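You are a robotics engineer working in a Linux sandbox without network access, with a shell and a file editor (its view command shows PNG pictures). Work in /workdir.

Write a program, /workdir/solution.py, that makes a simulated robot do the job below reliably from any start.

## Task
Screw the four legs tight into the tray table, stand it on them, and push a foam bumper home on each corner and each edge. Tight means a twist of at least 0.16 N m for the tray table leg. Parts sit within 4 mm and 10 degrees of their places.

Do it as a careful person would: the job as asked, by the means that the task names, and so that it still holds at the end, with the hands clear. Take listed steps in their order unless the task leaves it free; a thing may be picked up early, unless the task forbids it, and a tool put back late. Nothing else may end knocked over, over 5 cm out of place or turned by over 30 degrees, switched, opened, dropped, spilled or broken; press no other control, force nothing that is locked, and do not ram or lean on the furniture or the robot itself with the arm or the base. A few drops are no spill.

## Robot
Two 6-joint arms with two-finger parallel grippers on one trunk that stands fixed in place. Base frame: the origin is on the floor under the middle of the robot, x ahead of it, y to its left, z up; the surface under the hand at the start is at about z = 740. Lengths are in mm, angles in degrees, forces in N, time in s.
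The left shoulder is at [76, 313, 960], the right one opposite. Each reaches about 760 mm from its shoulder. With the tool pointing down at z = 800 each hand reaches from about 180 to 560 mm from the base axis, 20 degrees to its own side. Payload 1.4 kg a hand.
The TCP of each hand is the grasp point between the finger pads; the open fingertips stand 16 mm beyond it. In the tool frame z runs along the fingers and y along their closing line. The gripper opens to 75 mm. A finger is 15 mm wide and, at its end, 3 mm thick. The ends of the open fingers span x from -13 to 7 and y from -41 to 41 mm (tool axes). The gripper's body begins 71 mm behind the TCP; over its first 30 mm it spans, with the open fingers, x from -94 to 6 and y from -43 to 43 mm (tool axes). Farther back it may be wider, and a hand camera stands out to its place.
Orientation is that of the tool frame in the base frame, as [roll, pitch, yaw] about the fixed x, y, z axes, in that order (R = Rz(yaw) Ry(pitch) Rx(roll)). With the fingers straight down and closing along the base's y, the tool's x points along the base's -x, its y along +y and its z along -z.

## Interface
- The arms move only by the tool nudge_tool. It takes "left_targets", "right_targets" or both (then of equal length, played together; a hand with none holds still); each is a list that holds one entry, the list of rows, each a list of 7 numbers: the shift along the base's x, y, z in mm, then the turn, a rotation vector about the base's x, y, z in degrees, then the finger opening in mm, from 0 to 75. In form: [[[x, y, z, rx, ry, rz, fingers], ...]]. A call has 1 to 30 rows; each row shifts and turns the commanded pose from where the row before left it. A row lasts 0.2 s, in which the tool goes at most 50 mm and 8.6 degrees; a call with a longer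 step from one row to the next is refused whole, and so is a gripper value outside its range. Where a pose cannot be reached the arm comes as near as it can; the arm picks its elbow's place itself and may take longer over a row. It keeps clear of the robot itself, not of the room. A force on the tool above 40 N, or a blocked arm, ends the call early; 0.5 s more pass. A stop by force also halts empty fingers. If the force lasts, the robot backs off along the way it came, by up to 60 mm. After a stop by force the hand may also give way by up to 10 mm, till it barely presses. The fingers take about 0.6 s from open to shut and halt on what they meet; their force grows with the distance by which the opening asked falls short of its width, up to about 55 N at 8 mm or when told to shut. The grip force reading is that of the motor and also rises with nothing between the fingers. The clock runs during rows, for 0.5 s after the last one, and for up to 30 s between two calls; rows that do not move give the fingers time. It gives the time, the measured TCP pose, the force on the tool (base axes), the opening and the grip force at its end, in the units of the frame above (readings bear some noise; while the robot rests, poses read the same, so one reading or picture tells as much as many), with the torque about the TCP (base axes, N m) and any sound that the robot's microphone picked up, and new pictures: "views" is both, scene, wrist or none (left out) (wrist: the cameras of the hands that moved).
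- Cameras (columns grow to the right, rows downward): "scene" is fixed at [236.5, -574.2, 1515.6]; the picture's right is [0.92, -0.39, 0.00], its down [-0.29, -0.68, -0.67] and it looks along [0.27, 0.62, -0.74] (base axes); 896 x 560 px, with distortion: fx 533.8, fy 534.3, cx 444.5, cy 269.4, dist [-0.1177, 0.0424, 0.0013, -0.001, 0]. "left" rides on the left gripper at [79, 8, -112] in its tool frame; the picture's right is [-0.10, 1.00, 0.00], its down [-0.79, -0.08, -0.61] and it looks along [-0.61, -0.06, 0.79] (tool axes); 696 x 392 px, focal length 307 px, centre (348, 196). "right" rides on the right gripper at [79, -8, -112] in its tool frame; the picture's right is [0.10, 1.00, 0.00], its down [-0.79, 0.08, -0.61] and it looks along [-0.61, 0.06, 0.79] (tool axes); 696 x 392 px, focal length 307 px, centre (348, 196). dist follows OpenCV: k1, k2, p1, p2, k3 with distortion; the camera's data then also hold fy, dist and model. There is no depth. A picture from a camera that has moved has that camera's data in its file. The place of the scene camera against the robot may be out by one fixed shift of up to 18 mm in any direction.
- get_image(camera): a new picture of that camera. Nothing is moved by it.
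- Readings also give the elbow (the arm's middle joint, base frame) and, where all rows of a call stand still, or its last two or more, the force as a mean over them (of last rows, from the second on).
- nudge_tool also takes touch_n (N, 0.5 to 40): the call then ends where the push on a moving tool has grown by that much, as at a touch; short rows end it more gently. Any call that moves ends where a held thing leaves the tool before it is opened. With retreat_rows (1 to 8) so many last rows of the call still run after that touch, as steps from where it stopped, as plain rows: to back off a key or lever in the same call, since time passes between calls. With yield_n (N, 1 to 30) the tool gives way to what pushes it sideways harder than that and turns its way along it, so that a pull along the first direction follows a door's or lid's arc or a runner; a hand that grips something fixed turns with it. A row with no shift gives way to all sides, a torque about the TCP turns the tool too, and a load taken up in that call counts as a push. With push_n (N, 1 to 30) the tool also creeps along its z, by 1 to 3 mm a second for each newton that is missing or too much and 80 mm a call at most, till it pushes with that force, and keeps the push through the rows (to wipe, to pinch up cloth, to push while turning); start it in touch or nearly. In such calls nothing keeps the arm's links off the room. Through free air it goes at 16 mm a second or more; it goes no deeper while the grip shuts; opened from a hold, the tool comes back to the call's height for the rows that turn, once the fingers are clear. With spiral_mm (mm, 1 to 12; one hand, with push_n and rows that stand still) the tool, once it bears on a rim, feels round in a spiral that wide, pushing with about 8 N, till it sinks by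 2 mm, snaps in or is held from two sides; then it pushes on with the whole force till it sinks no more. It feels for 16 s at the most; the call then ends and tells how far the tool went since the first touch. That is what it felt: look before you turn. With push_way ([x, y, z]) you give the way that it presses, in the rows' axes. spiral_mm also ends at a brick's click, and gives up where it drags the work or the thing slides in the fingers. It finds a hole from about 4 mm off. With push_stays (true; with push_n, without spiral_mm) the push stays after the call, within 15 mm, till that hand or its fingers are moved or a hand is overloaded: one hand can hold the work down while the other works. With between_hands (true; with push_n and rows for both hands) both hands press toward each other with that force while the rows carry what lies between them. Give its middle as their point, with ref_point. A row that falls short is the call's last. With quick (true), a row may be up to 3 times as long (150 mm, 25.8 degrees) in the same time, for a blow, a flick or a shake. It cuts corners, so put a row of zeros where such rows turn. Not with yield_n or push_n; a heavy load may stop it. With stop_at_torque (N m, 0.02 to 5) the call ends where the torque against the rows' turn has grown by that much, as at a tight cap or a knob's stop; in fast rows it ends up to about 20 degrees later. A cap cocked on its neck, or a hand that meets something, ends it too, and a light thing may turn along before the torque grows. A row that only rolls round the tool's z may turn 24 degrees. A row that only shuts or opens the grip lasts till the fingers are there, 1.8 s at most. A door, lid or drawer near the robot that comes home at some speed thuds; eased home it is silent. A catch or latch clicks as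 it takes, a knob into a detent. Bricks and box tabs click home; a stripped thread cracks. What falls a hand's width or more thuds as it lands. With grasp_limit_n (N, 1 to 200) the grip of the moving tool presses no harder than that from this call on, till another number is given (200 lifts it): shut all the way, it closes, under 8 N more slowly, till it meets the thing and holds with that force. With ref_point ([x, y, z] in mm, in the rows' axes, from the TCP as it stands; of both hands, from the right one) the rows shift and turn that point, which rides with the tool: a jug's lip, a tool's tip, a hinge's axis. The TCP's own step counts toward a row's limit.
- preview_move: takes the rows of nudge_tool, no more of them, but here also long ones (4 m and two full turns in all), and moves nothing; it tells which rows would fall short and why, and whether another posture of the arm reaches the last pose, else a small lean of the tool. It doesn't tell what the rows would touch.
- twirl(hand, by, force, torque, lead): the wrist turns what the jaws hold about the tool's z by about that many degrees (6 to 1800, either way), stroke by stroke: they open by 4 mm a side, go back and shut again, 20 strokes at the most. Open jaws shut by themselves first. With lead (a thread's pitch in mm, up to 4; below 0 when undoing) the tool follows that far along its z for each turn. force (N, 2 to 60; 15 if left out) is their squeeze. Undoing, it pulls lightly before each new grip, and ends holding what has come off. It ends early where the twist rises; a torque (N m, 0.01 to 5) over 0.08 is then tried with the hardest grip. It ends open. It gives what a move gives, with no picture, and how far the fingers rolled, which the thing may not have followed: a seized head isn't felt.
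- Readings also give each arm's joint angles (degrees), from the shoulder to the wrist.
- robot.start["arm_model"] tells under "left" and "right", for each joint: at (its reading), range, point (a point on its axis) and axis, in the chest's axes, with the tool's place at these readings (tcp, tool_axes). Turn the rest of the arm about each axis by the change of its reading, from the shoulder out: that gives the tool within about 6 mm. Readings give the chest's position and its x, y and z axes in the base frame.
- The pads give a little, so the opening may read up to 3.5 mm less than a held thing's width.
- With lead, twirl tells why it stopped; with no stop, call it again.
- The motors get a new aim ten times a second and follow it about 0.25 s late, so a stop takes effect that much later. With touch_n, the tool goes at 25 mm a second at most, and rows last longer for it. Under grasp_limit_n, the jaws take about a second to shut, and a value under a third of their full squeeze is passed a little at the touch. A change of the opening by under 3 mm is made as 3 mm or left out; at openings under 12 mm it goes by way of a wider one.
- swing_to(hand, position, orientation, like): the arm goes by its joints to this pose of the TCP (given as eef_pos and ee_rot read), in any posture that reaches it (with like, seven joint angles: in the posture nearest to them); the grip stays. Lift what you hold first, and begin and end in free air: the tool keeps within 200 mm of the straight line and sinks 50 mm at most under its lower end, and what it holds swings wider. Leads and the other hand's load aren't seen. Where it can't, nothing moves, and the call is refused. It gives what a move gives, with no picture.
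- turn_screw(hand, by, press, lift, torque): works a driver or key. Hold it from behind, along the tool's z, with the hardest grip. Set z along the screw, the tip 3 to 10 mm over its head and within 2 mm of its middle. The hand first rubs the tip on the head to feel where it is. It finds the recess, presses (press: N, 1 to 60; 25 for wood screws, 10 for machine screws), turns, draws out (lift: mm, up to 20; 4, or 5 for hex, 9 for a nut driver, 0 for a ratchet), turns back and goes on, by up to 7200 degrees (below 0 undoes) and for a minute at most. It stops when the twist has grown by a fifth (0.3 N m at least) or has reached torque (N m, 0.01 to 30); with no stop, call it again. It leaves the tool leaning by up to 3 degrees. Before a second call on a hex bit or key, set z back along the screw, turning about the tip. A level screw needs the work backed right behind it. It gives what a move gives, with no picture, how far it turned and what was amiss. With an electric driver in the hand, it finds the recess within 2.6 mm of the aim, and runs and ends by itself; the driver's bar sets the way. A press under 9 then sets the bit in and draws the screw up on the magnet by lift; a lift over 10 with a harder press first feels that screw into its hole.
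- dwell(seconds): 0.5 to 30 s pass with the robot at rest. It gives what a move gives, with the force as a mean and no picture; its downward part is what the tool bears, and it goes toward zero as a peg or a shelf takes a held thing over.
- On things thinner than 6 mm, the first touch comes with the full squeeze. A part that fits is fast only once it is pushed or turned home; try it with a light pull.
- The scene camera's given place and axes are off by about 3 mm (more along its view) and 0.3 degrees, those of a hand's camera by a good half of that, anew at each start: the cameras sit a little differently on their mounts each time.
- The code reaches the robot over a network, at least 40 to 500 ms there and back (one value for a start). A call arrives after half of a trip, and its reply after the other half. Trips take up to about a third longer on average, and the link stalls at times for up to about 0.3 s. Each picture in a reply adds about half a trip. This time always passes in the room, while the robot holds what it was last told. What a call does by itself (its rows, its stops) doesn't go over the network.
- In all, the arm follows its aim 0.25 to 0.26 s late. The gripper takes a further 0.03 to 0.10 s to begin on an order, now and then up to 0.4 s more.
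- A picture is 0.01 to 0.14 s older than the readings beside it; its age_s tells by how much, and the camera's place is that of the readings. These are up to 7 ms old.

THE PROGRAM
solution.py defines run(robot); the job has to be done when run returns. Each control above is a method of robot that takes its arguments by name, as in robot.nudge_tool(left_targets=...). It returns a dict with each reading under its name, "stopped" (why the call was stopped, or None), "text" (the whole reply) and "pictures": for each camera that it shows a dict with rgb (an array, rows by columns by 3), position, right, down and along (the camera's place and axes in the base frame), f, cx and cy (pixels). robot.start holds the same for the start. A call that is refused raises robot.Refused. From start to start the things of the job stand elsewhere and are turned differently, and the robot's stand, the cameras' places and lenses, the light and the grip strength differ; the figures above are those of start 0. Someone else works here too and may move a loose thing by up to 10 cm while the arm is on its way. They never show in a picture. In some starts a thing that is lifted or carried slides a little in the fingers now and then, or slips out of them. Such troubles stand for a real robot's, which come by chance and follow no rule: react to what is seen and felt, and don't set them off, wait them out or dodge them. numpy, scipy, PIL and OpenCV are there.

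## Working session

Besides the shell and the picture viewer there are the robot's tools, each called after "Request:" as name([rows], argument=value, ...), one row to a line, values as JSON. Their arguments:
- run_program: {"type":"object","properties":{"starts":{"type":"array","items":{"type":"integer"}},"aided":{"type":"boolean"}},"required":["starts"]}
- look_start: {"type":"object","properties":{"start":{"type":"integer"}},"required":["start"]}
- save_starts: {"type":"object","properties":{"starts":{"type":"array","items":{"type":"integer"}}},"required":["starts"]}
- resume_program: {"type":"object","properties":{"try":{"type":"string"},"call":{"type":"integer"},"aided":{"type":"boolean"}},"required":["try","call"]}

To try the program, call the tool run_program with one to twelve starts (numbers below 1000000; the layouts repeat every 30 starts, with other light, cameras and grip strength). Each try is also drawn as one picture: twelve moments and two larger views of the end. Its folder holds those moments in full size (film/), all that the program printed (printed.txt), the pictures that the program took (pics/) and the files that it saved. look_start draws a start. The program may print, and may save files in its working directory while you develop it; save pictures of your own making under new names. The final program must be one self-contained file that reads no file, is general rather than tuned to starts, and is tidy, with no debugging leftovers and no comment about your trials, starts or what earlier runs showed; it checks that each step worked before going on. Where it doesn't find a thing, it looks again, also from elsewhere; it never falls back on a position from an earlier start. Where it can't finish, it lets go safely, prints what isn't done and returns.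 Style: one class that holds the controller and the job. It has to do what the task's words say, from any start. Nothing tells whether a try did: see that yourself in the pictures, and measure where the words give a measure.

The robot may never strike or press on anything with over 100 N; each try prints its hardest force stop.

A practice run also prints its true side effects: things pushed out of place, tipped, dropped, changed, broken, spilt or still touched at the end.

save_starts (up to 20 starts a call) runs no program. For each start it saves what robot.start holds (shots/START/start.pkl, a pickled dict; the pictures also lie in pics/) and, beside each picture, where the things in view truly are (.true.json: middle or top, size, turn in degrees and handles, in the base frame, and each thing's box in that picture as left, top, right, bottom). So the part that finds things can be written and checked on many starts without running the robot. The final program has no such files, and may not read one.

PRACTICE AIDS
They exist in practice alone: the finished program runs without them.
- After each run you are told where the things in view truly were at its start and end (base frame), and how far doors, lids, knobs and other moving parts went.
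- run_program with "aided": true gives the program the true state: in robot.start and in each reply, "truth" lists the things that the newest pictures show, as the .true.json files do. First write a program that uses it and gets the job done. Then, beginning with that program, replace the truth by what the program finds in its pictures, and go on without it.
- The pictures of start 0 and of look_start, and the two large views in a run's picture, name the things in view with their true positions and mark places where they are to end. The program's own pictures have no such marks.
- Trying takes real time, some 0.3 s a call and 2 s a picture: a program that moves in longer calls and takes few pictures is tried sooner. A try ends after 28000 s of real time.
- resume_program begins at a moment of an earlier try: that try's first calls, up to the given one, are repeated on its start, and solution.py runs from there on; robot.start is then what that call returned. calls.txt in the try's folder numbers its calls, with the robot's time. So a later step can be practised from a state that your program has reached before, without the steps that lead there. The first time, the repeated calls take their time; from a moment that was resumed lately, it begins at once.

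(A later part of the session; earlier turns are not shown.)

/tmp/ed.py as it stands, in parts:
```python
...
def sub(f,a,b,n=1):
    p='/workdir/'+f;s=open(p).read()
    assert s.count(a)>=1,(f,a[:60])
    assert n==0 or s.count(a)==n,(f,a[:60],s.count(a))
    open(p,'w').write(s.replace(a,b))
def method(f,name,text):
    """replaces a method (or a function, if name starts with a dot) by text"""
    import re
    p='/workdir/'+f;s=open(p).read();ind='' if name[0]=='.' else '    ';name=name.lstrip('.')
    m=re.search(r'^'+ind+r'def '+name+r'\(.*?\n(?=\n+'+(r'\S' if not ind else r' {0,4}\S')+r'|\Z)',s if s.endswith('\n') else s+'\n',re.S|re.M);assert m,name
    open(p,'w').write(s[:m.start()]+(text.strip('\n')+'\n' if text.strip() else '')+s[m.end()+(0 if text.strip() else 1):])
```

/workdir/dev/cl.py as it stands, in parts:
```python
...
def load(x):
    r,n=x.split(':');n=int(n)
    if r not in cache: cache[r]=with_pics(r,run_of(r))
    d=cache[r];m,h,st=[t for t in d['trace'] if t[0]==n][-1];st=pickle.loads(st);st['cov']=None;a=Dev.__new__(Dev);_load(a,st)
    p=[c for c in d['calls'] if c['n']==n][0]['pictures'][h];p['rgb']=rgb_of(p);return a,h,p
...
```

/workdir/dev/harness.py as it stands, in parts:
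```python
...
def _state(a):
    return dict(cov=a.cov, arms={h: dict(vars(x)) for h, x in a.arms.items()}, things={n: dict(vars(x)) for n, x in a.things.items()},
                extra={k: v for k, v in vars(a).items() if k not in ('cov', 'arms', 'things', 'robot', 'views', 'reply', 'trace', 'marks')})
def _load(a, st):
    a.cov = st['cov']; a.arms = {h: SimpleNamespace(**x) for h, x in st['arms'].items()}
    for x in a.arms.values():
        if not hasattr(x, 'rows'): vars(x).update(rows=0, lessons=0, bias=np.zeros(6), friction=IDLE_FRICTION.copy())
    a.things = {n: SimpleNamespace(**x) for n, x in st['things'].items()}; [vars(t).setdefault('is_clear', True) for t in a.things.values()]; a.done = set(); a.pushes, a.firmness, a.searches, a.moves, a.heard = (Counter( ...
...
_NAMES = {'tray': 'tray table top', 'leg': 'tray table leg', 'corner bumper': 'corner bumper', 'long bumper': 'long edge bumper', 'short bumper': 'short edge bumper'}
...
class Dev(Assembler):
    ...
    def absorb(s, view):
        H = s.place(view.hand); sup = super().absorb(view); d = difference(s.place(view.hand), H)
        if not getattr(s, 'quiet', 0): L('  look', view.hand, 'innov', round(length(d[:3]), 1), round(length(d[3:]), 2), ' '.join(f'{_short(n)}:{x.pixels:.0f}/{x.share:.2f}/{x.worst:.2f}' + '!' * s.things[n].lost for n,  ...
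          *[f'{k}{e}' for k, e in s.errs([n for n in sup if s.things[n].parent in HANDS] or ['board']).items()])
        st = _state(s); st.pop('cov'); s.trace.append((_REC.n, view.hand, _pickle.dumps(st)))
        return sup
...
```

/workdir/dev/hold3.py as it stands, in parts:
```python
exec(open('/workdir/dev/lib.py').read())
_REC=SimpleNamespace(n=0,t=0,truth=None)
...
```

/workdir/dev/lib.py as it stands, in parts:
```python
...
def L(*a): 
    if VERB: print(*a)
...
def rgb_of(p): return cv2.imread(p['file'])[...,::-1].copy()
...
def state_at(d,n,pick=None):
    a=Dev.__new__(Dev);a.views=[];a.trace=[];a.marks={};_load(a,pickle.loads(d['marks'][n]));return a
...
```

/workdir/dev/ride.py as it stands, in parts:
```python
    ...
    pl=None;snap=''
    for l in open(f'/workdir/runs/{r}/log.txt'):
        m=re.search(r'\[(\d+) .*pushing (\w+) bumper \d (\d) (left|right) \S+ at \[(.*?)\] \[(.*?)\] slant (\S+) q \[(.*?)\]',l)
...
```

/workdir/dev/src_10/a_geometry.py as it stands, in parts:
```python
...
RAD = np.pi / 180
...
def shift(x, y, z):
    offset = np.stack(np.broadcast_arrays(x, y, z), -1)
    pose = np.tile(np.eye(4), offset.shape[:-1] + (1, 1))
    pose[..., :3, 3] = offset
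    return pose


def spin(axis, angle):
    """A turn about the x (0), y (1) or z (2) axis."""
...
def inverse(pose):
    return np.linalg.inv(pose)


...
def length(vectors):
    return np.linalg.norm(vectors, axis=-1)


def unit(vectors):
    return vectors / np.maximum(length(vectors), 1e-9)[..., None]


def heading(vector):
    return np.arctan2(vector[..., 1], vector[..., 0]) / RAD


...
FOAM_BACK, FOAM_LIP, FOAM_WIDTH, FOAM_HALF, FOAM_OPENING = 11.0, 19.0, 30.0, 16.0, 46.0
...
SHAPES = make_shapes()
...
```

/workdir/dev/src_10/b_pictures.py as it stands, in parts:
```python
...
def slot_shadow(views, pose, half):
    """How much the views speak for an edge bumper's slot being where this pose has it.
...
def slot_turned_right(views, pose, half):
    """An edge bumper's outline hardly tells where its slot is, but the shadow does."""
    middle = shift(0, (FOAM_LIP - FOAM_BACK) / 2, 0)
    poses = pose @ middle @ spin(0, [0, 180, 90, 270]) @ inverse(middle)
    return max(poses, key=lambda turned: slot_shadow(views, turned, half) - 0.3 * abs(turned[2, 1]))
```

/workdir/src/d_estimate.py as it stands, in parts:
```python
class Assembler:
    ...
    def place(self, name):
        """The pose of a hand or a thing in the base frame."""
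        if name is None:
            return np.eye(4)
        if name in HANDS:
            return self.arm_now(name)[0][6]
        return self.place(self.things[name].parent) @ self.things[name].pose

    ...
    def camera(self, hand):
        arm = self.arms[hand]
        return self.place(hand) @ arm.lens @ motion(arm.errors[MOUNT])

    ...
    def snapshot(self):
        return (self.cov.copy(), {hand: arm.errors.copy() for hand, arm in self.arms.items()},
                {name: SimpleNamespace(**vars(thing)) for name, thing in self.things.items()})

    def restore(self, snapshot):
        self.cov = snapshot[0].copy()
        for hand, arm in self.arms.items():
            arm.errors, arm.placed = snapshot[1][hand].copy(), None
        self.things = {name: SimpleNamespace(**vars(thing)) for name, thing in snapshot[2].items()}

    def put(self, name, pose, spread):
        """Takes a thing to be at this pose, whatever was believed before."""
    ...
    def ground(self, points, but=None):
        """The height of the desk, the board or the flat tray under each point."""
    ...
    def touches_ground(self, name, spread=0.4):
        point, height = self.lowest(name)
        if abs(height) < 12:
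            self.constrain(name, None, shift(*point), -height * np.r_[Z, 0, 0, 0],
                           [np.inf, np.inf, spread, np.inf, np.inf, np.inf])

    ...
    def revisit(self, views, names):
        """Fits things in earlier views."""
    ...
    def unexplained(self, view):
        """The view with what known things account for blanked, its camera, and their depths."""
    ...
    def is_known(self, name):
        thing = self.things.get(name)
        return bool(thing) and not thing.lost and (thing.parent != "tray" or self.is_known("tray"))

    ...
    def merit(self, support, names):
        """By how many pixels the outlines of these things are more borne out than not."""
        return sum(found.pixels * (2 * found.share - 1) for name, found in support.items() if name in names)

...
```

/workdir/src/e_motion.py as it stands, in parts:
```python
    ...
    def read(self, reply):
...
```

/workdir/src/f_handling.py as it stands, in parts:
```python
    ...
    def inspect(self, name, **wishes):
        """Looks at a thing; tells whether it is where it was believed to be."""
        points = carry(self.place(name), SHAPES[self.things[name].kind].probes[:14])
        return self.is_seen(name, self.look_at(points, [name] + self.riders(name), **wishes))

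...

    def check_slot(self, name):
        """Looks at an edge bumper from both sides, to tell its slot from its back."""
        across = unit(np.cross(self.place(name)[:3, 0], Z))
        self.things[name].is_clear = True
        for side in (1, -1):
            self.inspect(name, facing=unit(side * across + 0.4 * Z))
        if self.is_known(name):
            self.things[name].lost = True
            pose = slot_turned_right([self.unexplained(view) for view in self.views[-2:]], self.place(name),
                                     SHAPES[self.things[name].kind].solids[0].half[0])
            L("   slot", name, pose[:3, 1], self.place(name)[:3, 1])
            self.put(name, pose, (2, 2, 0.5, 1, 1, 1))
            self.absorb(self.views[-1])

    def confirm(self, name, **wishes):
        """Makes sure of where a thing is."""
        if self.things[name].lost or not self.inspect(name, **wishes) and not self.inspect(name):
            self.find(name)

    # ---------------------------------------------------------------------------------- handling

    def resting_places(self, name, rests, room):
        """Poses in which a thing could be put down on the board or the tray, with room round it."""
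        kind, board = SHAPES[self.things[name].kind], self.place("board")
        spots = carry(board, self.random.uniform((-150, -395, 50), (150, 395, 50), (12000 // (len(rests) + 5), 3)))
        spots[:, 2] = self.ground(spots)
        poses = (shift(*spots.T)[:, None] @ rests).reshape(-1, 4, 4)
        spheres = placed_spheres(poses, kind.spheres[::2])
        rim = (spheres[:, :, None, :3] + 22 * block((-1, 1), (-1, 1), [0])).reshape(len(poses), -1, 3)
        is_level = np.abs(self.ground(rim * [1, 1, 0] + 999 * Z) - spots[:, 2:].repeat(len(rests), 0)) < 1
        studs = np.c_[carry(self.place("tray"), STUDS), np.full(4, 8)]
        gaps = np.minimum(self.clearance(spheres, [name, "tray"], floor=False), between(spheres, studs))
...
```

View /tmp/o.png

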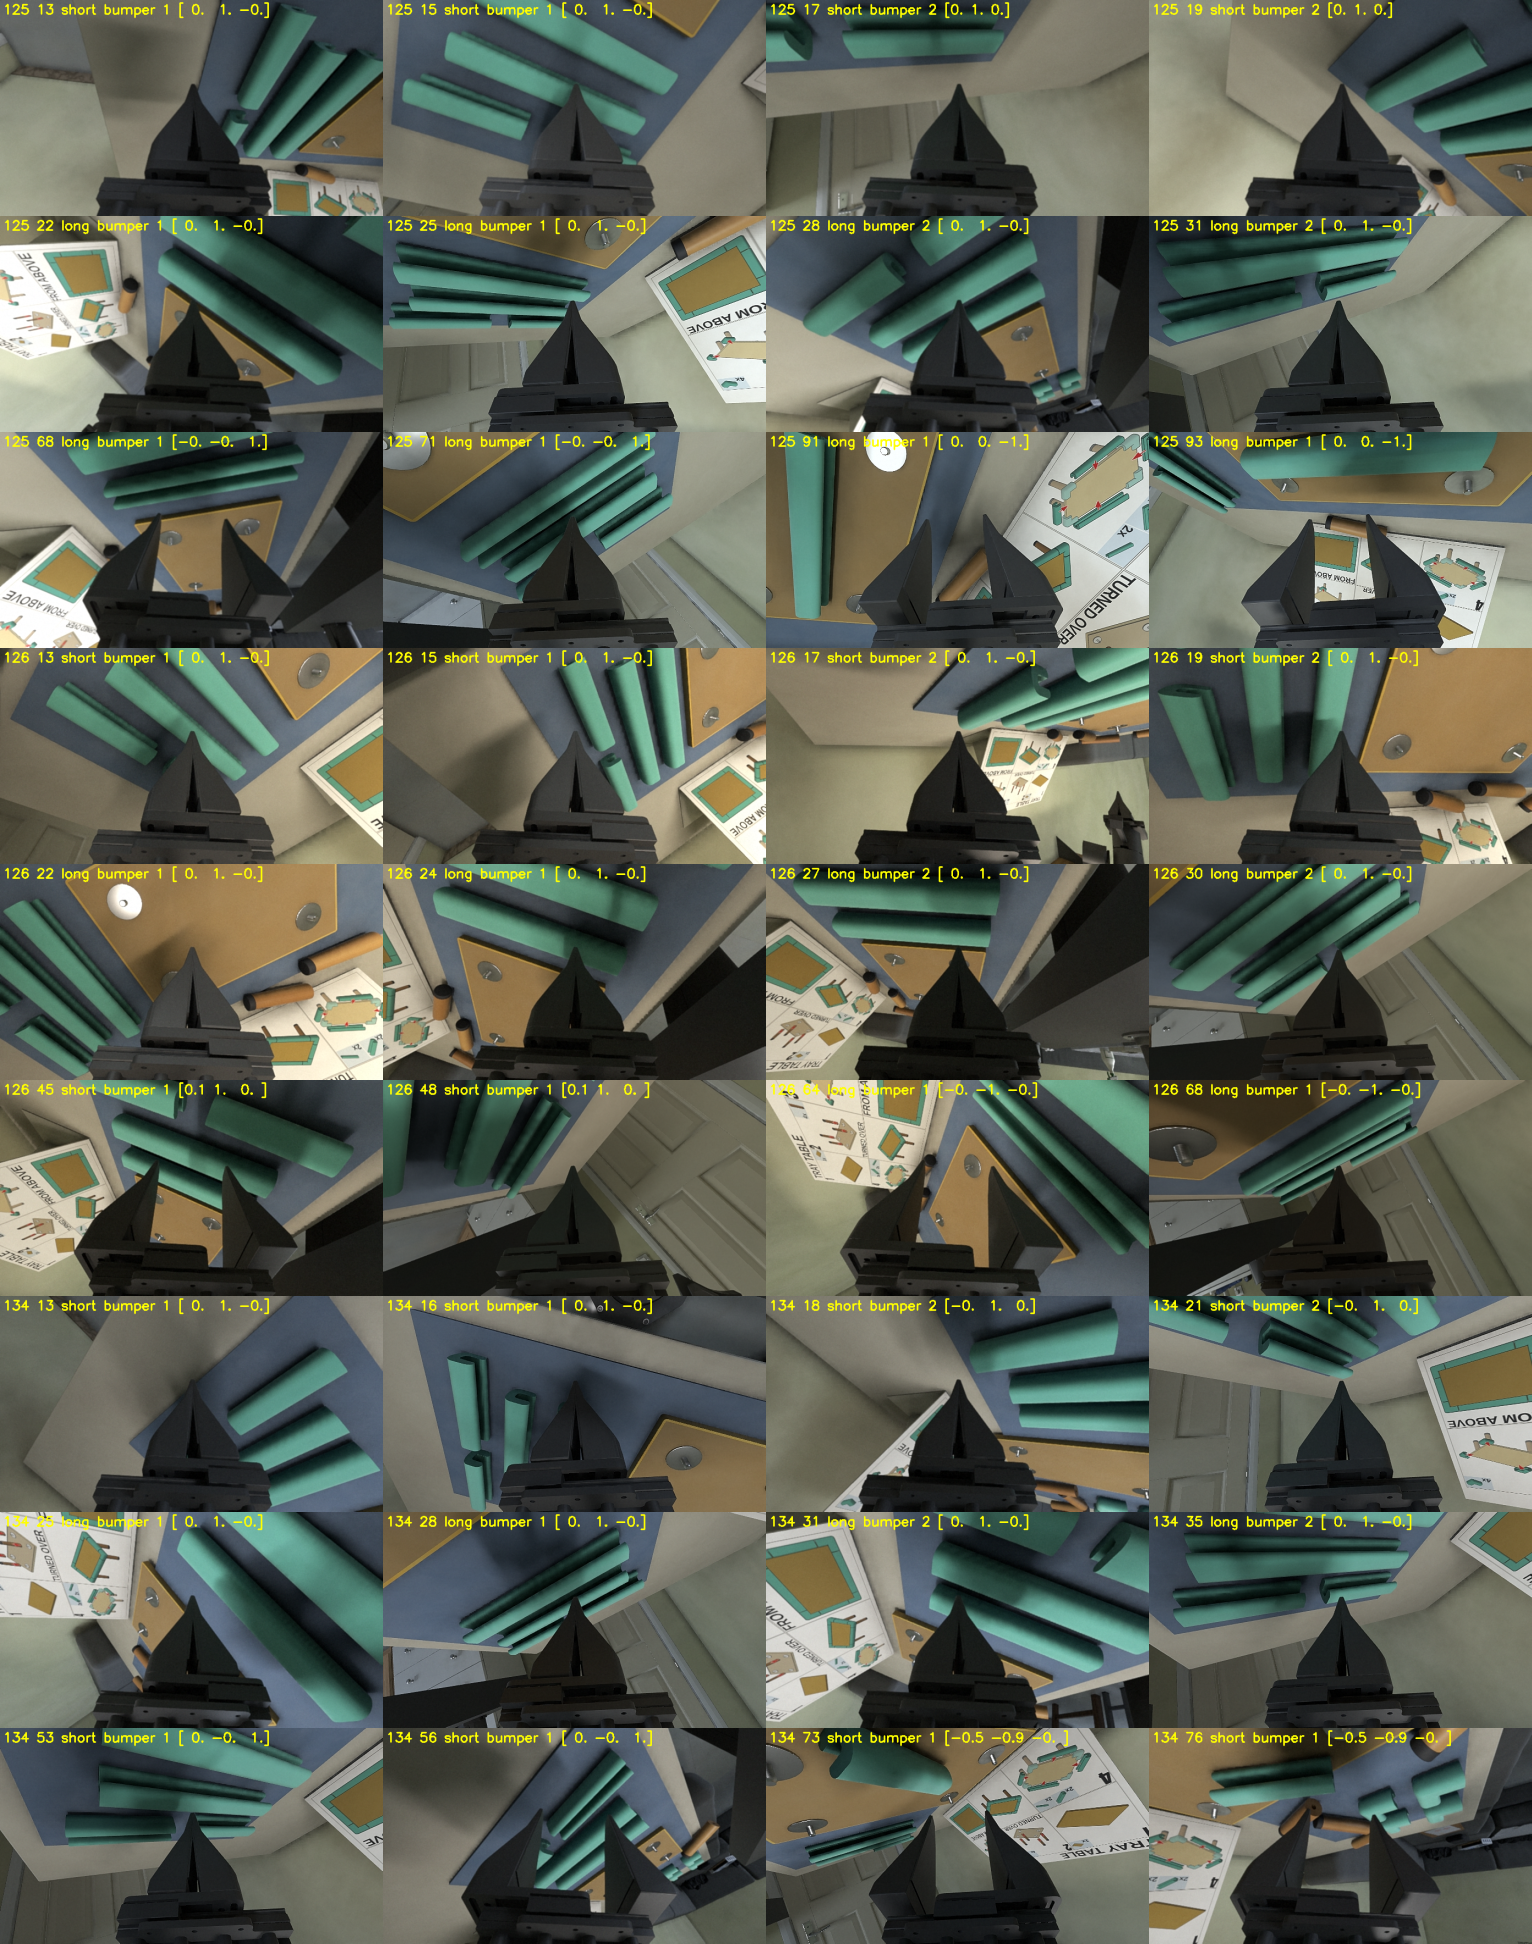

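```bash
cd /workdir; export OMP_NUM_THREADS=1 OPENBLAS_NUM_THREADS=1; sed -n '/def revisit/,/    def [a-z_]*(self, name, views/p' src/*.py | grep -v "^ *L(" | head -90; sed -n '/def put(/,/    def lose/p' src/d_estimate.py; grep -n "bumper" src/a_geometry.py | head; sed -n 8,24p dev/harness.py | cut -c1-220; grep -n "is_clear" src/*.py
```

```text
    def revisit(self, views, names):
        """Fits things in earlier views."""
        now = {hand: (arm.joints, arm.lag) for hand, arm in self.arms.items()}
        supports = []
        for view in views:
            self.set_joints(view.hand, view.joints, view.lag)
            supports.append(self.fit(view, names))
        for hand in HANDS:
            self.set_joints(hand, *now[hand])
        return supports

    def unexplained(self, view):
        """The view with what known things account for blanked, its camera, and their depths."""
        arm, (rows, columns) = self.arms[view.hand], view.colours.shape
        now = arm.joints, arm.lag
        arm.joints, arm.lag, arm.placed = view.joints, view.lag, None
        pixels = np.stack(grid(np.arange(1.5, rows, 4), np.arange(1.5, columns, 4))[::-1], -1)
        names, expected, depths = (found.reshape(-1, columns // 4) for found in self.cast(view, pixels))
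        camera = self.camera(view.hand)
        (arm.joints, arm.lag), arm.placed = now, None

        def covering(mask):
            return ndimage.binary_dilation(mask).repeat(4, 0).repeat(4, 1)[:rows, :columns]

        colours = view.colours.copy()
        if self.is_known("tray") and self.is_known("leaflet"):
            colours[(colours == WOOD) & ~covering((names == "tray") | (names == "leaflet"))] = LEG_WOOD
        for colour in (FOAM, LEG_WOOD, DARK):
            colours[covering(expected == colour) & (colours == colour)] = HIDDEN
        if "leaflet" not in self.things:
            colours[covering(names == "tray")] = PLAIN
        colours[covering(expected == HIDDEN)] = HIDDEN
        colours[covering(names == "leaflet") & (colours == FOAM)] = PLAIN
        depths = np.where(names == "board", 9999, np.minimum(depths, 9999)).astype(np.float32)
        return SimpleNamespace(colours=colours, depths=depths, camera=camera, light=view.light,
                               focal=view.focal, centre=view.centre)

    def is_known(self, name):
        thing = self.things.get(name)
        return bool(thing) and not thing.lost and (thing.parent != "tray" or self.is_known("tray"))

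    def is_standing(self):
        return self.is_known("tray") and self.place("tray")[2, 2] < -0.98

    def levels(self):
        """The heights on which a loose thing may lie."""
        if self.is_known("tray"):
            return [BOARD_TOP, self.place("tray")[2, 3] + TRAY_HALF[2]]
        return [BOARD_TOP]

    def appearance(self, name):
        """A thing's kind, as it looks with the bumpers that are on it."""
        kind, fitted = SHAPES[name.rstrip(" 1234")], [part for part in self.riders(name) if part in BUMPERS]
        if not fitted:
            return kind
        spheres = self.spheres_of(fitted, name)
        bare = kind.probes[(length(kind.probes[:, None] - spheres[:, :3]) - spheres[:, 3]).min(1) > 3]
        foam = [carry(self.things[part].pose, SHAPES[self.things[part].kind].probes[:8]) for part in fitted]
        probes = np.concatenate([bare, *foam])
        order = self.random.permutation(len(probes))
        return SimpleNamespace(**{**vars(kind), "probes": probes[order],
                                  "probe_colours": np.where(order < len(bare), WOOD, FOAM)})

    def first_guesses(self, name, kind, views):
        """Groups of poses from which the search for a thing sets out."""
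        yaws = {"board": [0], "leaflet": [-30, -15, 0, 15, 30]}.get(name, np.arange(0, 360, 15))
        rests, groups = kind.rests, []
        if name == "tray":
            rests = rests if self.done.issuperset(LEGS) else rests[:1]
        if self.riders(name):
            yaws = heading(self.place(name)[:3, 0]) + np.arange(-60, 61, 12)
        for level in self.levels():
            for rest in rests:
                spots = seeds(views, kind, level + rest[2, 3])
                if level > BOARD_TOP:
                    local = carry(inverse(self.place("tray")), spots)
                    spots = spots[(np.abs(local[:, :2]) < TRAY_HALF[:2]).all(1)]
                turns = spin(2, [0] if name in LEGS and abs(rest[2, 2]) > 0.9 else yaws)
                groups.append((shift(*spots.T)[:, None] @ turns @ shift(0, 0, -rest[2, 3]) @ rest).reshape(-1, 4, 4))
        groups = groups if name == "tray" else [np.concatenate(groups)]
        if name in BUMPERS and self.is_standing():
            kind = self.things[name].kind
            groups += [self.seat_frame(kind, index) @ bumper_stops(kind) for index in self.free_seats(kind)]
        return [group for group in groups if len(group)]

    def suppose(self, name, pose, spread, views):
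        """Takes a thing to be at a pose where the views suggest it, lying as such things can."""
        self.put(name, pose, spread + [1, 1, 0.4, 0.15, 0.15, 0] if name != "board" else (15, 20, 0, 0, 0, 2))
        thing = self.things[name]
        for index in self.free_seats(thing.kind) if name in BUMPERS and self.is_standing() else ():
    def put(self, name, pose, spread):
        """Takes a thing to be at this pose, whatever was believed before."""
        if name not in self.things:
            size = len(self.cov)
            self.cov = np.pad(self.cov, (0, 6))
            self.things[name] = SimpleNamespace(kind=name.rstrip(" 1234"), block=slice(size, size + 6), is_clear=True)
        thing = self.things[name]
        thing.pose, thing.parent, thing.seat, thing.lost = pose, None, None, False
        self.cov[thing.block] = self.cov[:, thing.block] = 0
        self.loosen(name, spread)

    def lose(self, name):
1:"""Assembles a tray table: four legs, a turn onto its feet, eight foam bumpers.
317:    for kind, half in (("long bumper", 113), ("short bumper", 63)):
322:    shapes["corner bumper"] = shape(
358:                     (("long bumper", 2), ("short bumper", 2), ("corner bumper", 4), ("leg", 4))
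364:# The places of the bumpers in the tray's frame, the way each goes on, and the half turn that leaves it the same.
366:    ("corner bumper", [(-165, -115), (165, -115), (165, 115), (-165, 115)], [0, 90, 180, 270]),
367:    ("long bumper", [(0, -115), (0, 115)], [0, 180]), ("short bumper", [(165, 0), (-165, 0)], [90, 270]))}
368:INWARD = {"corner bumper": unit(X + Y), "long bumper": Y, "short bumper": Y}
    print(f'[{_REC.n} {_REC.t:.0f}]', *a, file=_LOG, flush=True)
class _Rec:
    def __init__(s, robot, n=0):
        s.r = robot; s.n = n; s.t = 0; s.Refused = robot.Refused; s.start = robot.start; s.calls = []; s.truth = None; s.t0 = _time.time()
    def __getattr__(s, name):
        def call(**k):
            if s.n > MAX_CALLS or _time.time() - s.t0 > MAX_WALL: raise SystemExit('too long')
            try: d = getattr(s.r, name)(**k)
            except s.Refused as e:
                L('REFUSED', name, e); raise
            s.n += 1; s.t = d.get('time', s.t)
            if d.get('pictures'): s.truth = d.get('truth')
            e = {a: b for a, b in d.items() if a != 'pictures'}; e['n'] = s.n; e['call'] = (name, k)
            e['pictures'] = {c: {a: b for a, b in p.items() if a != 'rgb'} for c, p in d.get('pictures', {}).items()}
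            s.calls.append(e)
            if d.get('stopped'): L('STOPPED', d['stopped'])
            for line in d.get('text', '').split('\n'):
src/d_estimate.py:127:            self.things[name] = SimpleNamespace(kind=name.rstrip(" 1234"), block=slice(size, size + 6), is_clear=True)
src/d_estimate.py:386:            thing.pose, thing.is_clear = slot_turned_right(views, pose, SHAPES[thing.kind].solids[0].half[0]), False
src/f_handling.py:110:        self.things[name].is_clear = True
src/f_handling.py:246:        self.things[name].is_clear = name not in EDGES
src/i_bumpers.py:323:        self.things[name].is_clear = name in CORNERS
src/j_job.py:19:            if self.is_known(name) and not self.things[name].is_clear:
```

```bash
cd /workdir; export OMP_NUM_THREADS=1 OPENBLAS_NUM_THREADS=1; mkdir -p /tmp/sl; cat > dev/slotprep.py <<'E'
exec(open('/workdir/dev/lib.py').read())
import re
_REC=SimpleNamespace(n=0,t=0,truth=None)
class Rp(Replay):
    def __getattr__(s,name):
        def call(**k):
            while s.d['calls'][s.i]['call'][0]!=name: s.i+=1
            c=dict(s.d['calls'][s.i]);s.i+=1
            c['pictures']={h:dict(p,rgb=rgb_of(p)) for h,p in c['pictures'].items()}
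            return c
        return call
runs=[os.path.basename(r) for r in sorted(glob.glob('/workdir/runs/071_*'))+sorted(glob.glob('/workdir/runs/069_*'))][int(sys.argv[1])::2]
for r in runs:
    log=open(f'/workdir/runs/{r}/log.txt').read();rp=Rp(r)
    cases=[(int(m[1]),m[2]) for m in re.finditer(r'\[(\d+) \d+\] MARK check_slot (\w+ bumper \d)',log)]
    if r.startswith('069'): cases=cases[:1]+cases[4:]
    for n,name in cases:
        try:
            a=state_at(rp.d,n);a.robot=rp;rp.i=n
            across=unit(np.cross(a.place(name)[:3,0],Z))
            for side in (1,-1): a.inspect(name,facing=unit(side*across+.4*Z))
            T=[t for c in rp.d['calls'][n:rp.i] for t in c.get('truth') or [] if t['name']==_NAMES[a.things[name].kind]]
            t=min(T,key=lambda t:length(a.place(name)[:3,3]-t['centre']))
            pickle.dump((_state(a),a.views,name,t),open(f'/tmp/sl/{r}_{n}.pkl','wb'));print(r,n,name,a.is_known(name),t['centre'],t.get('tilt'),t['yaw'],a.place(name)[:3,3].round(),a.place(name)[:3,1].round(1),flush=True)
        except Exception as e: print(r,n,name,'ERR',repr(e)[:80])
E
(timeout 280 python3 dev/slotprep.py 0 > /tmp/s0.txt 2>&1 & timeout 280 python3 dev/slotprep.py 1 > /tmp/s1.txt 2>&1; wait); cat /tmp/s0.txt /tmp/s1.txt | sort | sed -e 's/_start/_/; s/ bumper//; s/  */ /g' | cut -c1-110
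```

```text
069_122 12 long 1 True [360.0, -323.0, 762.0] 92 0.0 [ 363. -327. 763.] [-0. 1. -0.]
069_122 37 long 1 True [360.0, -323.0, 762.0] 92 0.0 [ 363. -327. 763.] [-0. 1. -0.]
069_122 500 long 2 True [369.0, 79.0, 906.0] 92 -66.0 [364. 77. 906.] [0.9 0.4 0. ]
069_122 643 short 2 True [366.0, 176.0, 906.0] 92 -174.0 [364. 180. 906.] [ 0.1 -1. -0. ]
069_125 12 long 1 True [360.0, -161.0, 762.0] 92 0.0 [ 355. -165. 763.] [ 0. 1. -0.]
069_125 509 long 2 True [352.0, 68.0, 906.0] 92 100.0 [353. 68. 905.] [-1. -0.2 -0. ]
069_125 607 short 1 True [357.0, 194.0, 906.0] 92 -173.0 [354. 197. 907.] [ 0.1 -1. -0. ]
069_126 12 long 1 True [360.0, -111.0, 762.0] 92 0.0 [ 364. -114. 763.] [ 0. 1. -0.]
069_126 478 long 1 True [354.0, -111.0, 762.0] 92 2.0 [ 364. -108. 775.] [-0. 1. 0.]
069_126 512 long 1 True [224.0, 119.0, 763.0] 123 -81.0 [232. 120. 764.] [-1. -0.1 -0.2]
069_126 538 long 1 True [406.0, 26.0, 905.0] 180 131.0 [415. 31. 906.] [-0.8 -0.6 0.1]
069_126 574 long 1 True [409.0, 26.0, 905.0] 180 132.0 [413. 26. 901.] [0. 0. 1.]
069_126 633 short 1 True [405.0, 188.0, 906.0] 92 171.0 [410. 194. 907.] [-0.2 -1. -0. ]
069_126 715 long 1 True [408.0, 28.0, 905.0] 180 133.0 [413. 28. 900.] [-0.1 -0.1 1. ]
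069_126 732 long 1 True [408.0, 28.0, 905.0] 180 133.0 [411. 28. 901.] [-0. -0. 1.]
069_126 746 long 1 True [408.0, 28.0, 905.0] 180 133.0 [412. 28. 901.] [-0. -0. 1.]
069_126 760 long 1 True [408.0, 28.0, 905.0] 180 133.0 [411. 29. 901.] [-0. -0. 1.]
069_128 12 long 1 True [360.0, -223.0, 762.0] 92 0.0 [ 368. -224. 762.] [-0. 1. -0.]
069_128 478 long 1 True [332.0, 91.0, 906.0] 92 103.0 [343. 96. 906.] [-1. -0.2 -0. ]
069_128 614 short 1 True [281.0, -285.0, 762.0] 92 0.0 [ 289. -275. 762.] [ 0. -1. 0.1]
069_128 641 short 1 True [358.0, -9.0, 906.0] 92 161.0 [366. -2. 906.] [-0.3 -0.9 0. ]
069_131 12 long 1 True [360.0, -161.0, 762.0] 92 0.0 [ 356. -166. 763.] [ 0. 1. -0.]
069_131 403 long 1 True [337.0, 67.0, 906.0] 92 111.0 [342. 67. 906.] [-0.9 -0.3 -0. ]
069_131 455 long 2 True [372.0, 103.0, 906.0] 92 50.0 [376. 99. 906.] [-0.8 0.7 0. ]
069_131 559 short 1 True [361.0, 178.0, 906.0] 92 -179.0 [366. 181. 906.] [-0. -1. -0.]
069_134 12 long 1 True [410.0, -111.0, 762.0] 92 0.0 [ 410. -115. 763.] [-0. 1. -0.]
069_134 40 long 1 True [410.0, -111.0, 762.0] 92 0.0 [ 409. -116. 763.] [ 0. 1. -0.1]
069_134 577 long 1 True [410.0, -111.0, 762.0] 92 0.0 [ 408. -115. 763.] [-0. 1. 0.]
069_134 690 short 1 True [317.0, 41.0, 906.0] 92 69.0 [319. 40. 906.] [-0.9 0.4 -0. ]
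069_135 12 long 1 True [460.0, -323.0, 762.0] 92 0.0 [ 455. -329. 763.] [0. 1. 0.]
069_138 12 long 1 True [410.0, -161.0, 762.0] 92 0.0 [ 407. -165. 762.] [0. 1. 0.]
069_138 411 short 2 True [490.0, -286.0, 762.0] 92 0.0 [ 487. -292. 763.] [ 0. 1. -0.]
069_138 705 short 2 True [305.0, 118.0, 906.0] 92 102.0 [312. 118. 906.] [-1. -0.2 -0. ]
069_140 12 long 1 True [360.0, -161.0, 762.0] 92 0.0 [ 361. -170. 762.] [0. 1. 0.]
069_140 456 long 2 True [337.0, 50.0, 906.0] 92 114.0 [344. 48. 906.] [-0.9 -0.4 -0. ]
069_140 566 short 1 True [334.0, 186.0, 906.0] 92 -176.0 [339. 187. 906.] [ 0. -1. -0.]
069_141 12 long 1 True [360.0, -261.0, 762.0] 92 0.0 [ 357. -258. 762.] [-0. 1. 0.]
069_141 418 long 1 True [385.0, -59.0, 906.0] 92 131.0 [384. -50. 906.] [-0.8 -0.7 -0. ]
069_141 481 long 2 True [362.0, 10.0, 906.0] 92 -66.0 [352. 14. 906.] [0.9 0.4 0. ]
069_141 572 short 2 True [354.0, 26.0, 906.0] 92 164.0 [349. 37. 906.] [-0.3 -1. 0. ]
069_143 12 long 1 True [360.0, -261.0, 762.0] 92 0.0 [ 364. -265. 763.] [ 0. 1. -0.]
069_143 154 long 2 True [360.0, -323.0, 762.0] 92 0.0 [ 363. -326. 766.] [0. 1. 0.1]
069_143 484 long 2 True [342.0, -64.0, 906.0] 92 -59.0 [347. -68. 907.] [0.9 0.5 0. ]
069_143 599 short 2 True [332.0, 46.0, 906.0] 92 -64.0 [351. 49. 908.] [-0.9 -0.4 -0. ]
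069_144 12 long 1 True [460.0, -273.0, 762.0] 92 0.0 [ 463. -278. 763.] [0. 1. 0.]
069_144 34 long 1 True [460.0, -273.0, 762.0] 92 0.0 [ 464. -267. 763.] [-0. -1. -0.1]
069_144 507 long 1 True [368.0, -13.0, 906.0] 92 -70.0 [368. -15. 906.] [ 0.9 0.3 -0. ]
069_144 606 short 1 True [331.0, 25.0, 906.0] 92 90.0 [339. 24. 906.] [-1. 0. 0.]
071_125 12 short 1 True [280.0, -286.0, 762.0] 92 0.0 [ 276. -287. 763.] [ 0. 1. -0.]
071_125 16 short 2 True [440.0, -286.0, 762.0] 92 0.0 [ 436. -289. 762.] [0. 1. 0.]
071_125 20 long 1 True [360.0, -161.0, 762.0] 92 0.0 [ 356. -164. 763.] [ 0. 1. -0.]
071_125 26 long 2 True [360.0, -223.0, 762.0] 92 0.0 [ 355. -226. 763.] [ 0. 1. -0.]
071_125 45 short 1 False [279.0, -292.0, 761.0] 180 2.0 [ 273. -282. 762.] [ 0.1 -1. -0. ]
071_125 66 long 1 True [358.0, -166.0, 761.0] 180 -1.0 [ 353. -160. 762.] [-0. -1. -0.]
071_125 90 long 1 True [367.0, 56.0, 774.0] 92 91.0 [359. 56. 775.] [1. 0. 0.]
071_126 12 short 1 True [280.0, -236.0, 762.0] 92 0.0 [ 285. -241. 763.] [ 0. 1. -0.]
071_126 16 short 2 True [440.0, -236.0, 762.0] 92 0.0 [ 444. -241. 763.] [ 0. 1. -0.]
071_126 20 long 1 True [360.0, -111.0, 762.0] 92 0.0 [ 365. -117. 764.] [ 0. 1. -0.]
071_126 25 long 2 True [360.0, -173.0, 762.0] 92 0.0 [ 365. -178. 763.] [ 0. 1. -0.]
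071_126 44 short 1 True [277.0, -234.0, 763.0] 123 -3.0 [ 281. -241. 762.] [0.1 1. 0. ]
071_126 63 long 1 True [359.0, -118.0, 761.0] 180 0.0 [ 362. -119. 768.] [0. 1. 0.]
071_134 12 short 1 True [330.0, -236.0, 762.0] 92 0.0 [ 329. -240. 763.] [ 0. 1. -0.]
071_134 17 short 2 True [490.0, -236.0, 762.0] 92 0.0 [ 489. -241. 763.] [-0. 1. 0.]
071_134 22 long 1 True [410.0, -111.0, 762.0] 92 0.0 [ 409. -116. 763.] [ 0. 1. -0.]
071_134 29 long 2 True [410.0, -173.0, 762.0] 92 0.0 [ 409. -178. 763.] [ 0. 1. -0.]
071_134 52 short 1 True [330.0, -244.0, 761.0] 180 2.0 [ 329. -238. 762.] [ 0. -1. -0.]
071_134 72 short 1 True [423.0, 183.0, 774.0] 92 -29.0 [424. 184. 774.] [-0.5 -0.9 -0. ]
071_143 12 short 1 True [440.0, -386.0, 762.0] 92 0.0 [ 445. -394. 762.] [-0. 1. 0.1]
071_143 16 short 2 True [280.0, -386.0, 762.0] 92 0.0 [ 285. -393. 763.] [-0. 1. 0.1]
071_143 20 long 1 True [360.0, -261.0, 762.0] 92 0.0 [ 365. -269. 763.] [-0. 1. -0.]
071_143 27 long 2 True [360.0, -323.0, 762.0] 92 0.0 [ 365. -331. 764.] [ 0. 1. -0.]
071_143 45 short 2 True [280.0, -399.0, 761.0] 180 1.0 [ 315. -273. 766.] [ 0. 1. -0.]
```

```bash
cd /workdir; export OMP_NUM_THREADS=1 OPENBLAS_NUM_THREADS=1; cat > dev/sloteval.py <<'E'
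exec(open('/workdir/dev/lib.py').read())
_REC=SimpleNamespace(n=0,t=0,truth=None)
np.set_printoptions(precision=2,suppress=True,linewidth=200)
out=[]
for f in sorted(glob.glob('/tmp/sl/*.pkl'))[int(sys.argv[1])::2]:
    st,views,name,t=pickle.load(open(f,'rb'));a=Dev.__new__(Dev);a.trace=[];a.marks={};_load(a,st);a.views=views
    if length(a.place(name)[:3,3]-t['centre'])>40: continue
    half=SHAPES[a.things[name].kind].solids[0].half[0]
    want=Z if t['tilt']>170 else np.array([-np.sin(t['yaw']*RAD),np.cos(t['yaw']*RAD),0])
    p=a.place(name);middle=shift(0,4,0);c=(p@middle)[:3,3];c[2]=a.ground(c[None]+20*Z)[0]+FOAM_HALF
    base=shift(*c)@spin(2,heading(p[:3,0]))
    a.things[name].lost=True;blank=[a.unexplained(v) for v in views];old=slot_turned_right(blank,p,half)
    before=a.snapshot();rows=[]
    for roll in (0,180,90,270):
        a.restore(before);a.put(name,base@spin(0,roll)@inverse(middle),(5,5,1,.3,.3,3) if roll%180==0 else (5,1,5,.3,3,.3))
        sup=a.revisit(views*2,[name])[2:];q=a.place(name)
        rows.append((q[:3,1]@want>.7,sum(a.merit(s,[name]) for s in sup),sum(s[name].pixels for s in sup if name in s),slot_shadow(blank,q,half),q[:3,1]@p[:3,1]>.7,q,[slot_shadow([b],q,half) for b in blank]))
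    out.append((f,old[:3,1]@want>.7,rows,blank,half))
pickle.dump(out,open(f'/tmp/se{sys.argv[1]}.pkl','wb'))
E
(python3 dev/sloteval.py 0 & python3 dev/sloteval.py 1; wait) 2>&1 | tail -5; cat > /tmp/v.py <<'E'
import pickle,numpy as np
O=sorted(pickle.load(open('/tmp/se0.pkl','rb'))+pickle.load(open('/tmp/se1.pkl','rb')),key=lambda o:o[0])
print(len(O),'old ok',sum(o[1] for o in O))
for f,ok,rows,_,_ in O:
    sh=np.array([r[3] for r in rows]);m=np.array([r[1] for r in rows]);tr=[r[0] for r in rows].index(True)
    bysh=np.argmax(sh-[0,0,.3,.3])==tr;bym=np.argmax(m)==tr
    if not(ok and bysh and bym): print(f[8:-4].replace('start',''),int(ok),int(bysh),int(bym),'true',tr,'prior',[int(r[4]) for r in rows].index(1) if any(r[4] for r in rows) else '-','merit',m.round().astype(int),'px',rows[tr][2],'shadow',sh.round(2))
E
python3 /tmp/v.py
```

```text
71 old ok 66
069_122_12 1 1 0 true 1 prior 1 merit [1407 1274 1078 1353] px 1725.00793183032 shadow [-0.77  0.77  0.12  0.  ]
069_126_512 1 0 1 true 0 prior 1 merit [431 217 261 316] px 1174.1422490884686 shadow [ 0.   -0.01  0.52  0.  ]
069_126_574 1 1 0 true 2 prior 2 merit [1172 1181 1254 1470] px 1462.0361753698053 shadow [-0.55 -0.61  0.87  0.  ]
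069_126_760 1 1 0 true 2 prior 2 merit [ 543  387 1238 1378] px 1660.0311086523327 shadow [-0.77 -0.74  0.77  0.  ]
069_131_12 1 1 0 true 1 prior 1 merit [ 533  839  771 1086] px 1212.5021994198246 shadow [-0.77  0.77  0.29  0.  ]
069_131_455 1 1 0 true 1 prior 1 merit [1063 1139  945 1204] px 1395.7077040099098 shadow [-0.5   0.77  0.11  0.  ]
069_140_456 1 1 0 true 0 prior 0 merit [1428 1172  865 1531] px 1500.2951135741475 shadow [ 0.77 -0.49  0.45  0.  ]
069_141_12 1 1 0 true 1 prior 1 merit [1329 1537 1202 1572] px 1725.8146959346932 shadow [-0.77  0.77  0.14  0.  ]
069_143_154 1 1 0 true 0 prior 0 merit [1262 1368 1062 1313] px 1705.4573530691596 shadow [ 0.77 -0.77  0.05  0.  ]
069_143_599 0 1 1 true 0 prior 1 merit [1125  631  676  745] px 1189.0297069175008 shadow [ 0.77 -0.05  0.56  0.  ]
069_144_12 0 1 1 true 0 prior 0 merit [1898 1536 1225 1644] px 2459.3678765328577 shadow [0.   0.   0.01 0.  ]
071_125_45 1 1 0 true 2 prior 0 merit [114 482 415 530] px 1124.3865650886992 shadow [-0.77 -0.77  0.87  0.  ]
071_125_66 1 1 0 true 2 prior 1 merit [ 93 393 542 706] px 1700.19375791251 shadow [-0.34 -0.77  0.87  0.  ]
071_125_90 0 0 1 true 0 prior 1 merit [1372 1125  961 1337] px 1768.7380461209345 shadow [-0.71  0.77  0.22  0.  ]
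071_126_16 1 0 0 true 0 prior 0 merit [563 742 513 608] px 887.6604400257953 shadow [-0.34 -0.66  0.26  0.  ]
071_126_25 1 1 0 true 0 prior 0 merit [ 838  374   74 1027] px 1396.560307200165 shadow [ 0.77 -0.77  0.35  0.  ]
071_126_63 0 1 1 true 2 prior 0 merit [ 489  428 1132  155] px 1551.6422963067232 shadow [-0.77  0.    0.77  0.  ]
071_134_17 1 1 0 true 0 prior 0 merit [677 329 600 902] px 1049.9853097785087 shadow [ 0.77 -0.77  0.29  0.  ]
071_134_29 1 1 0 true 0 prior 0 merit [1367  115  143 1405] px 1773.9321030843334 shadow [ 0.77 -0.75 -0.09  0.  ]
071_134_52 1 1 0 true 2 prior 0 merit [773 722 582 976] px 897.8110014016977 shadow [-0.36 -0.24  0.87  0.  ]
071_134_72 0 0 0 true 1 prior 0 merit [989 460 339 750] px 1103.4707070640222 shadow [ 0.77 -0.3   0.3   0.  ]
```

```bash
cd /workdir; export OMP_NUM_THREADS=1 OPENBLAS_NUM_THREADS=1; cat > /tmp/e.py <<'E'
exec(open('/workdir/dev/ed.py').read())
method('src/f_handling.py','check_slot','''    def check_slot(self, name):
        """Looks at an edge bumper from both sides, and again if that doesn't tell its slot from its back."""
        across, views = unit(np.cross(self.place(name)[:3, 0], Z)), []
        self.things[name].is_clear = True
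        for _ in range(3):
            for side in (1, -1):
                eye = self.camera(views[-1].hand)[:3, 3] if len(views) > 1 else None
                self.inspect(name, facing=unit(side * across + 0.4 * Z), unlike=eye)
                views.append(self.views[-1])
            if self.try_rolls(name, views) > 0.35 or not self.is_known(name):
                break

    def try_rolls(self, name, views):
        """Takes an edge bumper to lie on the side that suits the views best; tells how well it does."""
        middle, half = shift(0, (FOAM_LIP - FOAM_BACK) / 2, 0), SHAPES[self.things[name].kind].solids[0].half[0]
        pose = self.place(name) @ middle
        level = shift(*pose[:3, 3]) @ spin(2, heading(pose[:3, 0])) @ spin(1, -np.arcsin(pose[2, 0]) / RAD)
        self.things[name].lost = True
        before, bare, results = self.snapshot(), [self.unexplained(view) for view in views], []
        for roll, doubt in ((0, 0), (180, 0), (90, 0.3), (270, 0.55)):
            self.put(name, level @ spin(0, roll) @ inverse(middle), (5, 5, 5, 0.3, 1, 1))
            self.touches_ground(name, 1)
            self.revisit(views * 2, [name])
            results.append((slot_shadow(bare, self.place(name), half) - doubt, self.place(name)))
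            self.restore(before)
        score, pose = max(results, key=lambda result: result[0])
        L("  slot", name, pose[:3, 1], np.array([r[0] for r in results]))
        self.put(name, pose, (2, 2, 0.5, 1, 1, 1))
        self.absorb(views[-1])
        return score
''')
E
python3 /tmp/e.py; sed -n '/    def check_slot/,/    def confirm/p' src/f_handling.py | head -16; cat > dev/sloteval2.py <<'E'
exec(open('/workdir/dev/lib.py').read())
_REC=SimpleNamespace(n=0,t=0,truth=None)
np.set_printoptions(precision=1,suppress=True,linewidth=200)
n=0
for f in sorted(glob.glob('/tmp/sl/*.pkl'))[int(sys.argv[1])::2]:
    st,views,name,t=pickle.load(open(f,'rb'));a=Dev.__new__(Dev);a.trace=[];a.marks={};_load(a,st);a.views=views
    if length(a.place(name)[:3,3]-t['centre'])>40: continue
    want=Z if t['tilt']>170 else np.array([-np.sin(t['yaw']*RAD),np.cos(t['yaw']*RAD),0])
    s=a.try_rolls(name,views[-2:]);p=a.place(name);n+=1;z=(p@shift(0,4,0))[2,3]-t['centre'][2]
    if p[:3,1]@want<.7 or s<.35 or not a.is_known(name) or abs(z)>3: print(f[8:-4],'ok',p[:3,1]@want>.7,round(s,2),'known',a.is_known(name),p[:3,1],'dz',round(z,1),t['tilt'])
print(n)
E
(python3 dev/sloteval2.py 0 > /tmp/s0.txt & python3 dev/sloteval2.py 1 > /tmp/s1.txt; wait) 2>&1 | tail -5; cat /tmp/s0.txt /tmp/s1.txt
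```

```text
    def check_slot(self, name):
        """Looks at an edge bumper from both sides, and again if that doesn't tell its slot from its back."""
        across, views = unit(np.cross(self.place(name)[:3, 0], Z)), []
        self.things[name].is_clear = True
        for _ in range(3):
            for side in (1, -1):
                eye = self.camera(views[-1].hand)[:3, 3] if len(views) > 1 else None
                self.inspect(name, facing=unit(side * across + 0.4 * Z), unlike=eye)
                views.append(self.views[-1])
            if self.try_rolls(name, views) > 0.35 or not self.is_known(name):
                break

    def try_rolls(self, name, views):
        """Takes an edge bumper to lie on the side that suits the views best; tells how well it does."""
        middle, half = shift(0, (FOAM_LIP - FOAM_BACK) / 2, 0), SHAPES[self.things[name].kind].solids[0].half[0]
        pose = self.place(name) @ middle
069_start122_500 ok True 0.77 known True [0.9 0.4 0. ] dz 4.3 92
069_start126_478 ok True 0.0 known True [-0.  1.  0.] dz 8.0 92
069_start126_732 ok True 0.13 known True [ 0. -0.  1.] dz 3.4 180
069_start143_12 ok True 0.77 known True [-0.  1.  0.] dz 3.1 92
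069_start143_484 ok True 0.77 known True [0.9 0.5 0. ] dz 4.4 92
069_start144_12 ok True 0.0 known True [-0.  1.  0.] dz 1.5 92
069_start144_507 ok True 0.77 known True [0.9 0.3 0. ] dz 3.7 92
071_start125_90 ok False 0.77 known True [1.  0.  0.1] dz 2.5 92
071_start126_16 ok False -0.02 known True [-0.  0.  1.] dz -1.8 92
071_start134_72 ok False 0.77 known True [-0.5 -0.9  0. ] dz 1.4 92
071_start143_27 ok True 0.77 known True [-0.  1. -0.] dz 3.2 92
36
069_start126_512 ok False 0.25 known True [-0. -0.  1.] dz -3.3 123
069_start134_12 ok True 0.0 known True [-0.  1. -0.] dz 0.9 92
069_start134_577 ok True 0.0 known True [-0.  1. -0.] dz 2.8 92
069_start143_154 ok True 0.77 known True [0. 1. 0.] dz 3.8 92
069_start144_34 ok True 0.0 known True [-0.  1. -0.] dz 0.9 92
071_start126_20 ok True 0.77 known True [-0.  1.  0.] dz 3.2 92
071_start126_44 ok True 0.77 known True [ 0.1  1.  -0. ] dz -4.0 123
071_start134_12 ok True 0.77 known True [0. 1. 0.] dz 3.6 92
35
```

```bash
cd /workdir; export OMP_NUM_THREADS=1 OPENBLAS_NUM_THREADS=1; cat > /tmp/e.py <<'E'
exec(open('/workdir/dev/ed.py').read())
sub('src/f_handling.py','''(5, 5, 5, 0.3, 1, 1))
            self.touches_ground(name, 1)
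''','''(5, 5, 5, 0.3, 0.3, 1))
            self.touches_ground(name, 0.15)
''')
sub('src/f_handling.py','''        self.put(name, pose, (2, 2, 0.5, 1, 1, 1))
        self.absorb(views[-1])
''','''        self.put(name, pose, (2, 2, 0.5, 0.5, 0.5, 1))
        self.touches_ground(name, 0.25)
        self.absorb(views[-1])
''')
E
python3 /tmp/e.py; (python3 dev/sloteval2.py 0 > /tmp/s0.txt & python3 dev/sloteval2.py 1 > /tmp/s1.txt; wait) 2>&1 | tail -5; cat /tmp/s0.txt /tmp/s1.txt; cat dev/simall.sh; cat dev/simx.py 2>/dev/null | head -20
```

```text
069_start122_500 ok True 0.77 known True [0.9 0.4 0. ] dz 3.1 92
069_start126_478 ok True 0.0 known True [-0.  1.  0.] dz 6.6 92
069_start143_484 ok True 0.77 known True [0.9 0.5 0. ] dz 3.1 92
069_start144_12 ok True 0.0 known True [0. 1. 0.] dz 1.1 92
069_start144_507 ok True 0.77 known True [0.9 0.3 0. ] dz 3.1 92
071_start125_90 ok False 0.77 known True [ 1.  0. -0.] dz 2.1 92
071_start126_16 ok False -0.07 known True [0. 0. 1.] dz -1.3 92
071_start134_72 ok False 0.77 known True [-0.5 -0.9 -0. ] dz 1.3 92
36
069_start126_512 ok False 0.0 known True [-1.  -0.2 -0. ] dz -0.6 123
069_start134_12 ok False 0.18 known True [-0.  -0.1  1. ] dz 1.2 92
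069_start134_577 ok True 0.0 known True [0. 1. 0.] dz 0.6 92
069_start143_154 ok True 0.77 known True [0. 1. 0.] dz 3.8 92
069_start144_34 ok True 0.0 known True [ 0.  1. -0.] dz 0.8 92
35
#!/bin/bash
# simall.sh states... : mock of the whole job, short report
cd /workdir; mkdir -p /tmp/sim
printf '%s\n' "$@" | xargs -P 2 -I{} sh -c 'OMP_NUM_THREADS=1 OPENBLAS_NUM_THREADS=1 timeout 280 python3 dev/sim.py ${M:-m_all} {} -v > /tmp/sim/{}.txt 2>&1'
for s in "$@"; do f=/tmp/sim/$s.txt
echo "$(tail -1 $f | cut -c1-80) | rake $(grep -c 'MARK rake' $f) drag $(grep -c 'MARK drag' $f) picks $(grep -c 'MARK pick_up' $f) | $(grep -E '^(Not done|The table)' $f | cut -c1-70) $(grep MISHAP $f | cut -c8-70 | sort | uniq -c | tr '\n' ' ')"
done
def _tw(s,hand): return 0.4*(s.things[s.arms[hand].held].turned>1440)
Sim.twist_felt=_tw
def _wr(s,hand,name,guesses):
    t=s.things[name];up=s.upright(name)
    if len(guesses)!=3: s.seat(name,t.seat,SEATS[t.kind][t.seat]@up)
    s.look(hand);return True
Sim.watch_rim=_wr
def _ex(s,moves,*a,**k):
    if k.get('may_stop') and k.get('at_once'): s.heard['snap']+=1
    return Dev.exert(s,moves,*a,**k)
Sim.exert=_ex
def _rk(s,name):
    r=Dev.rake(s,name)
    p=s.things[name].pose
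    if r: p[2,3]=s.ground(p[None,:3,3]+0*Z)[0]+15; L('  raked to',p[:3,3].round())
    return r
Sim.rake=_rk
```

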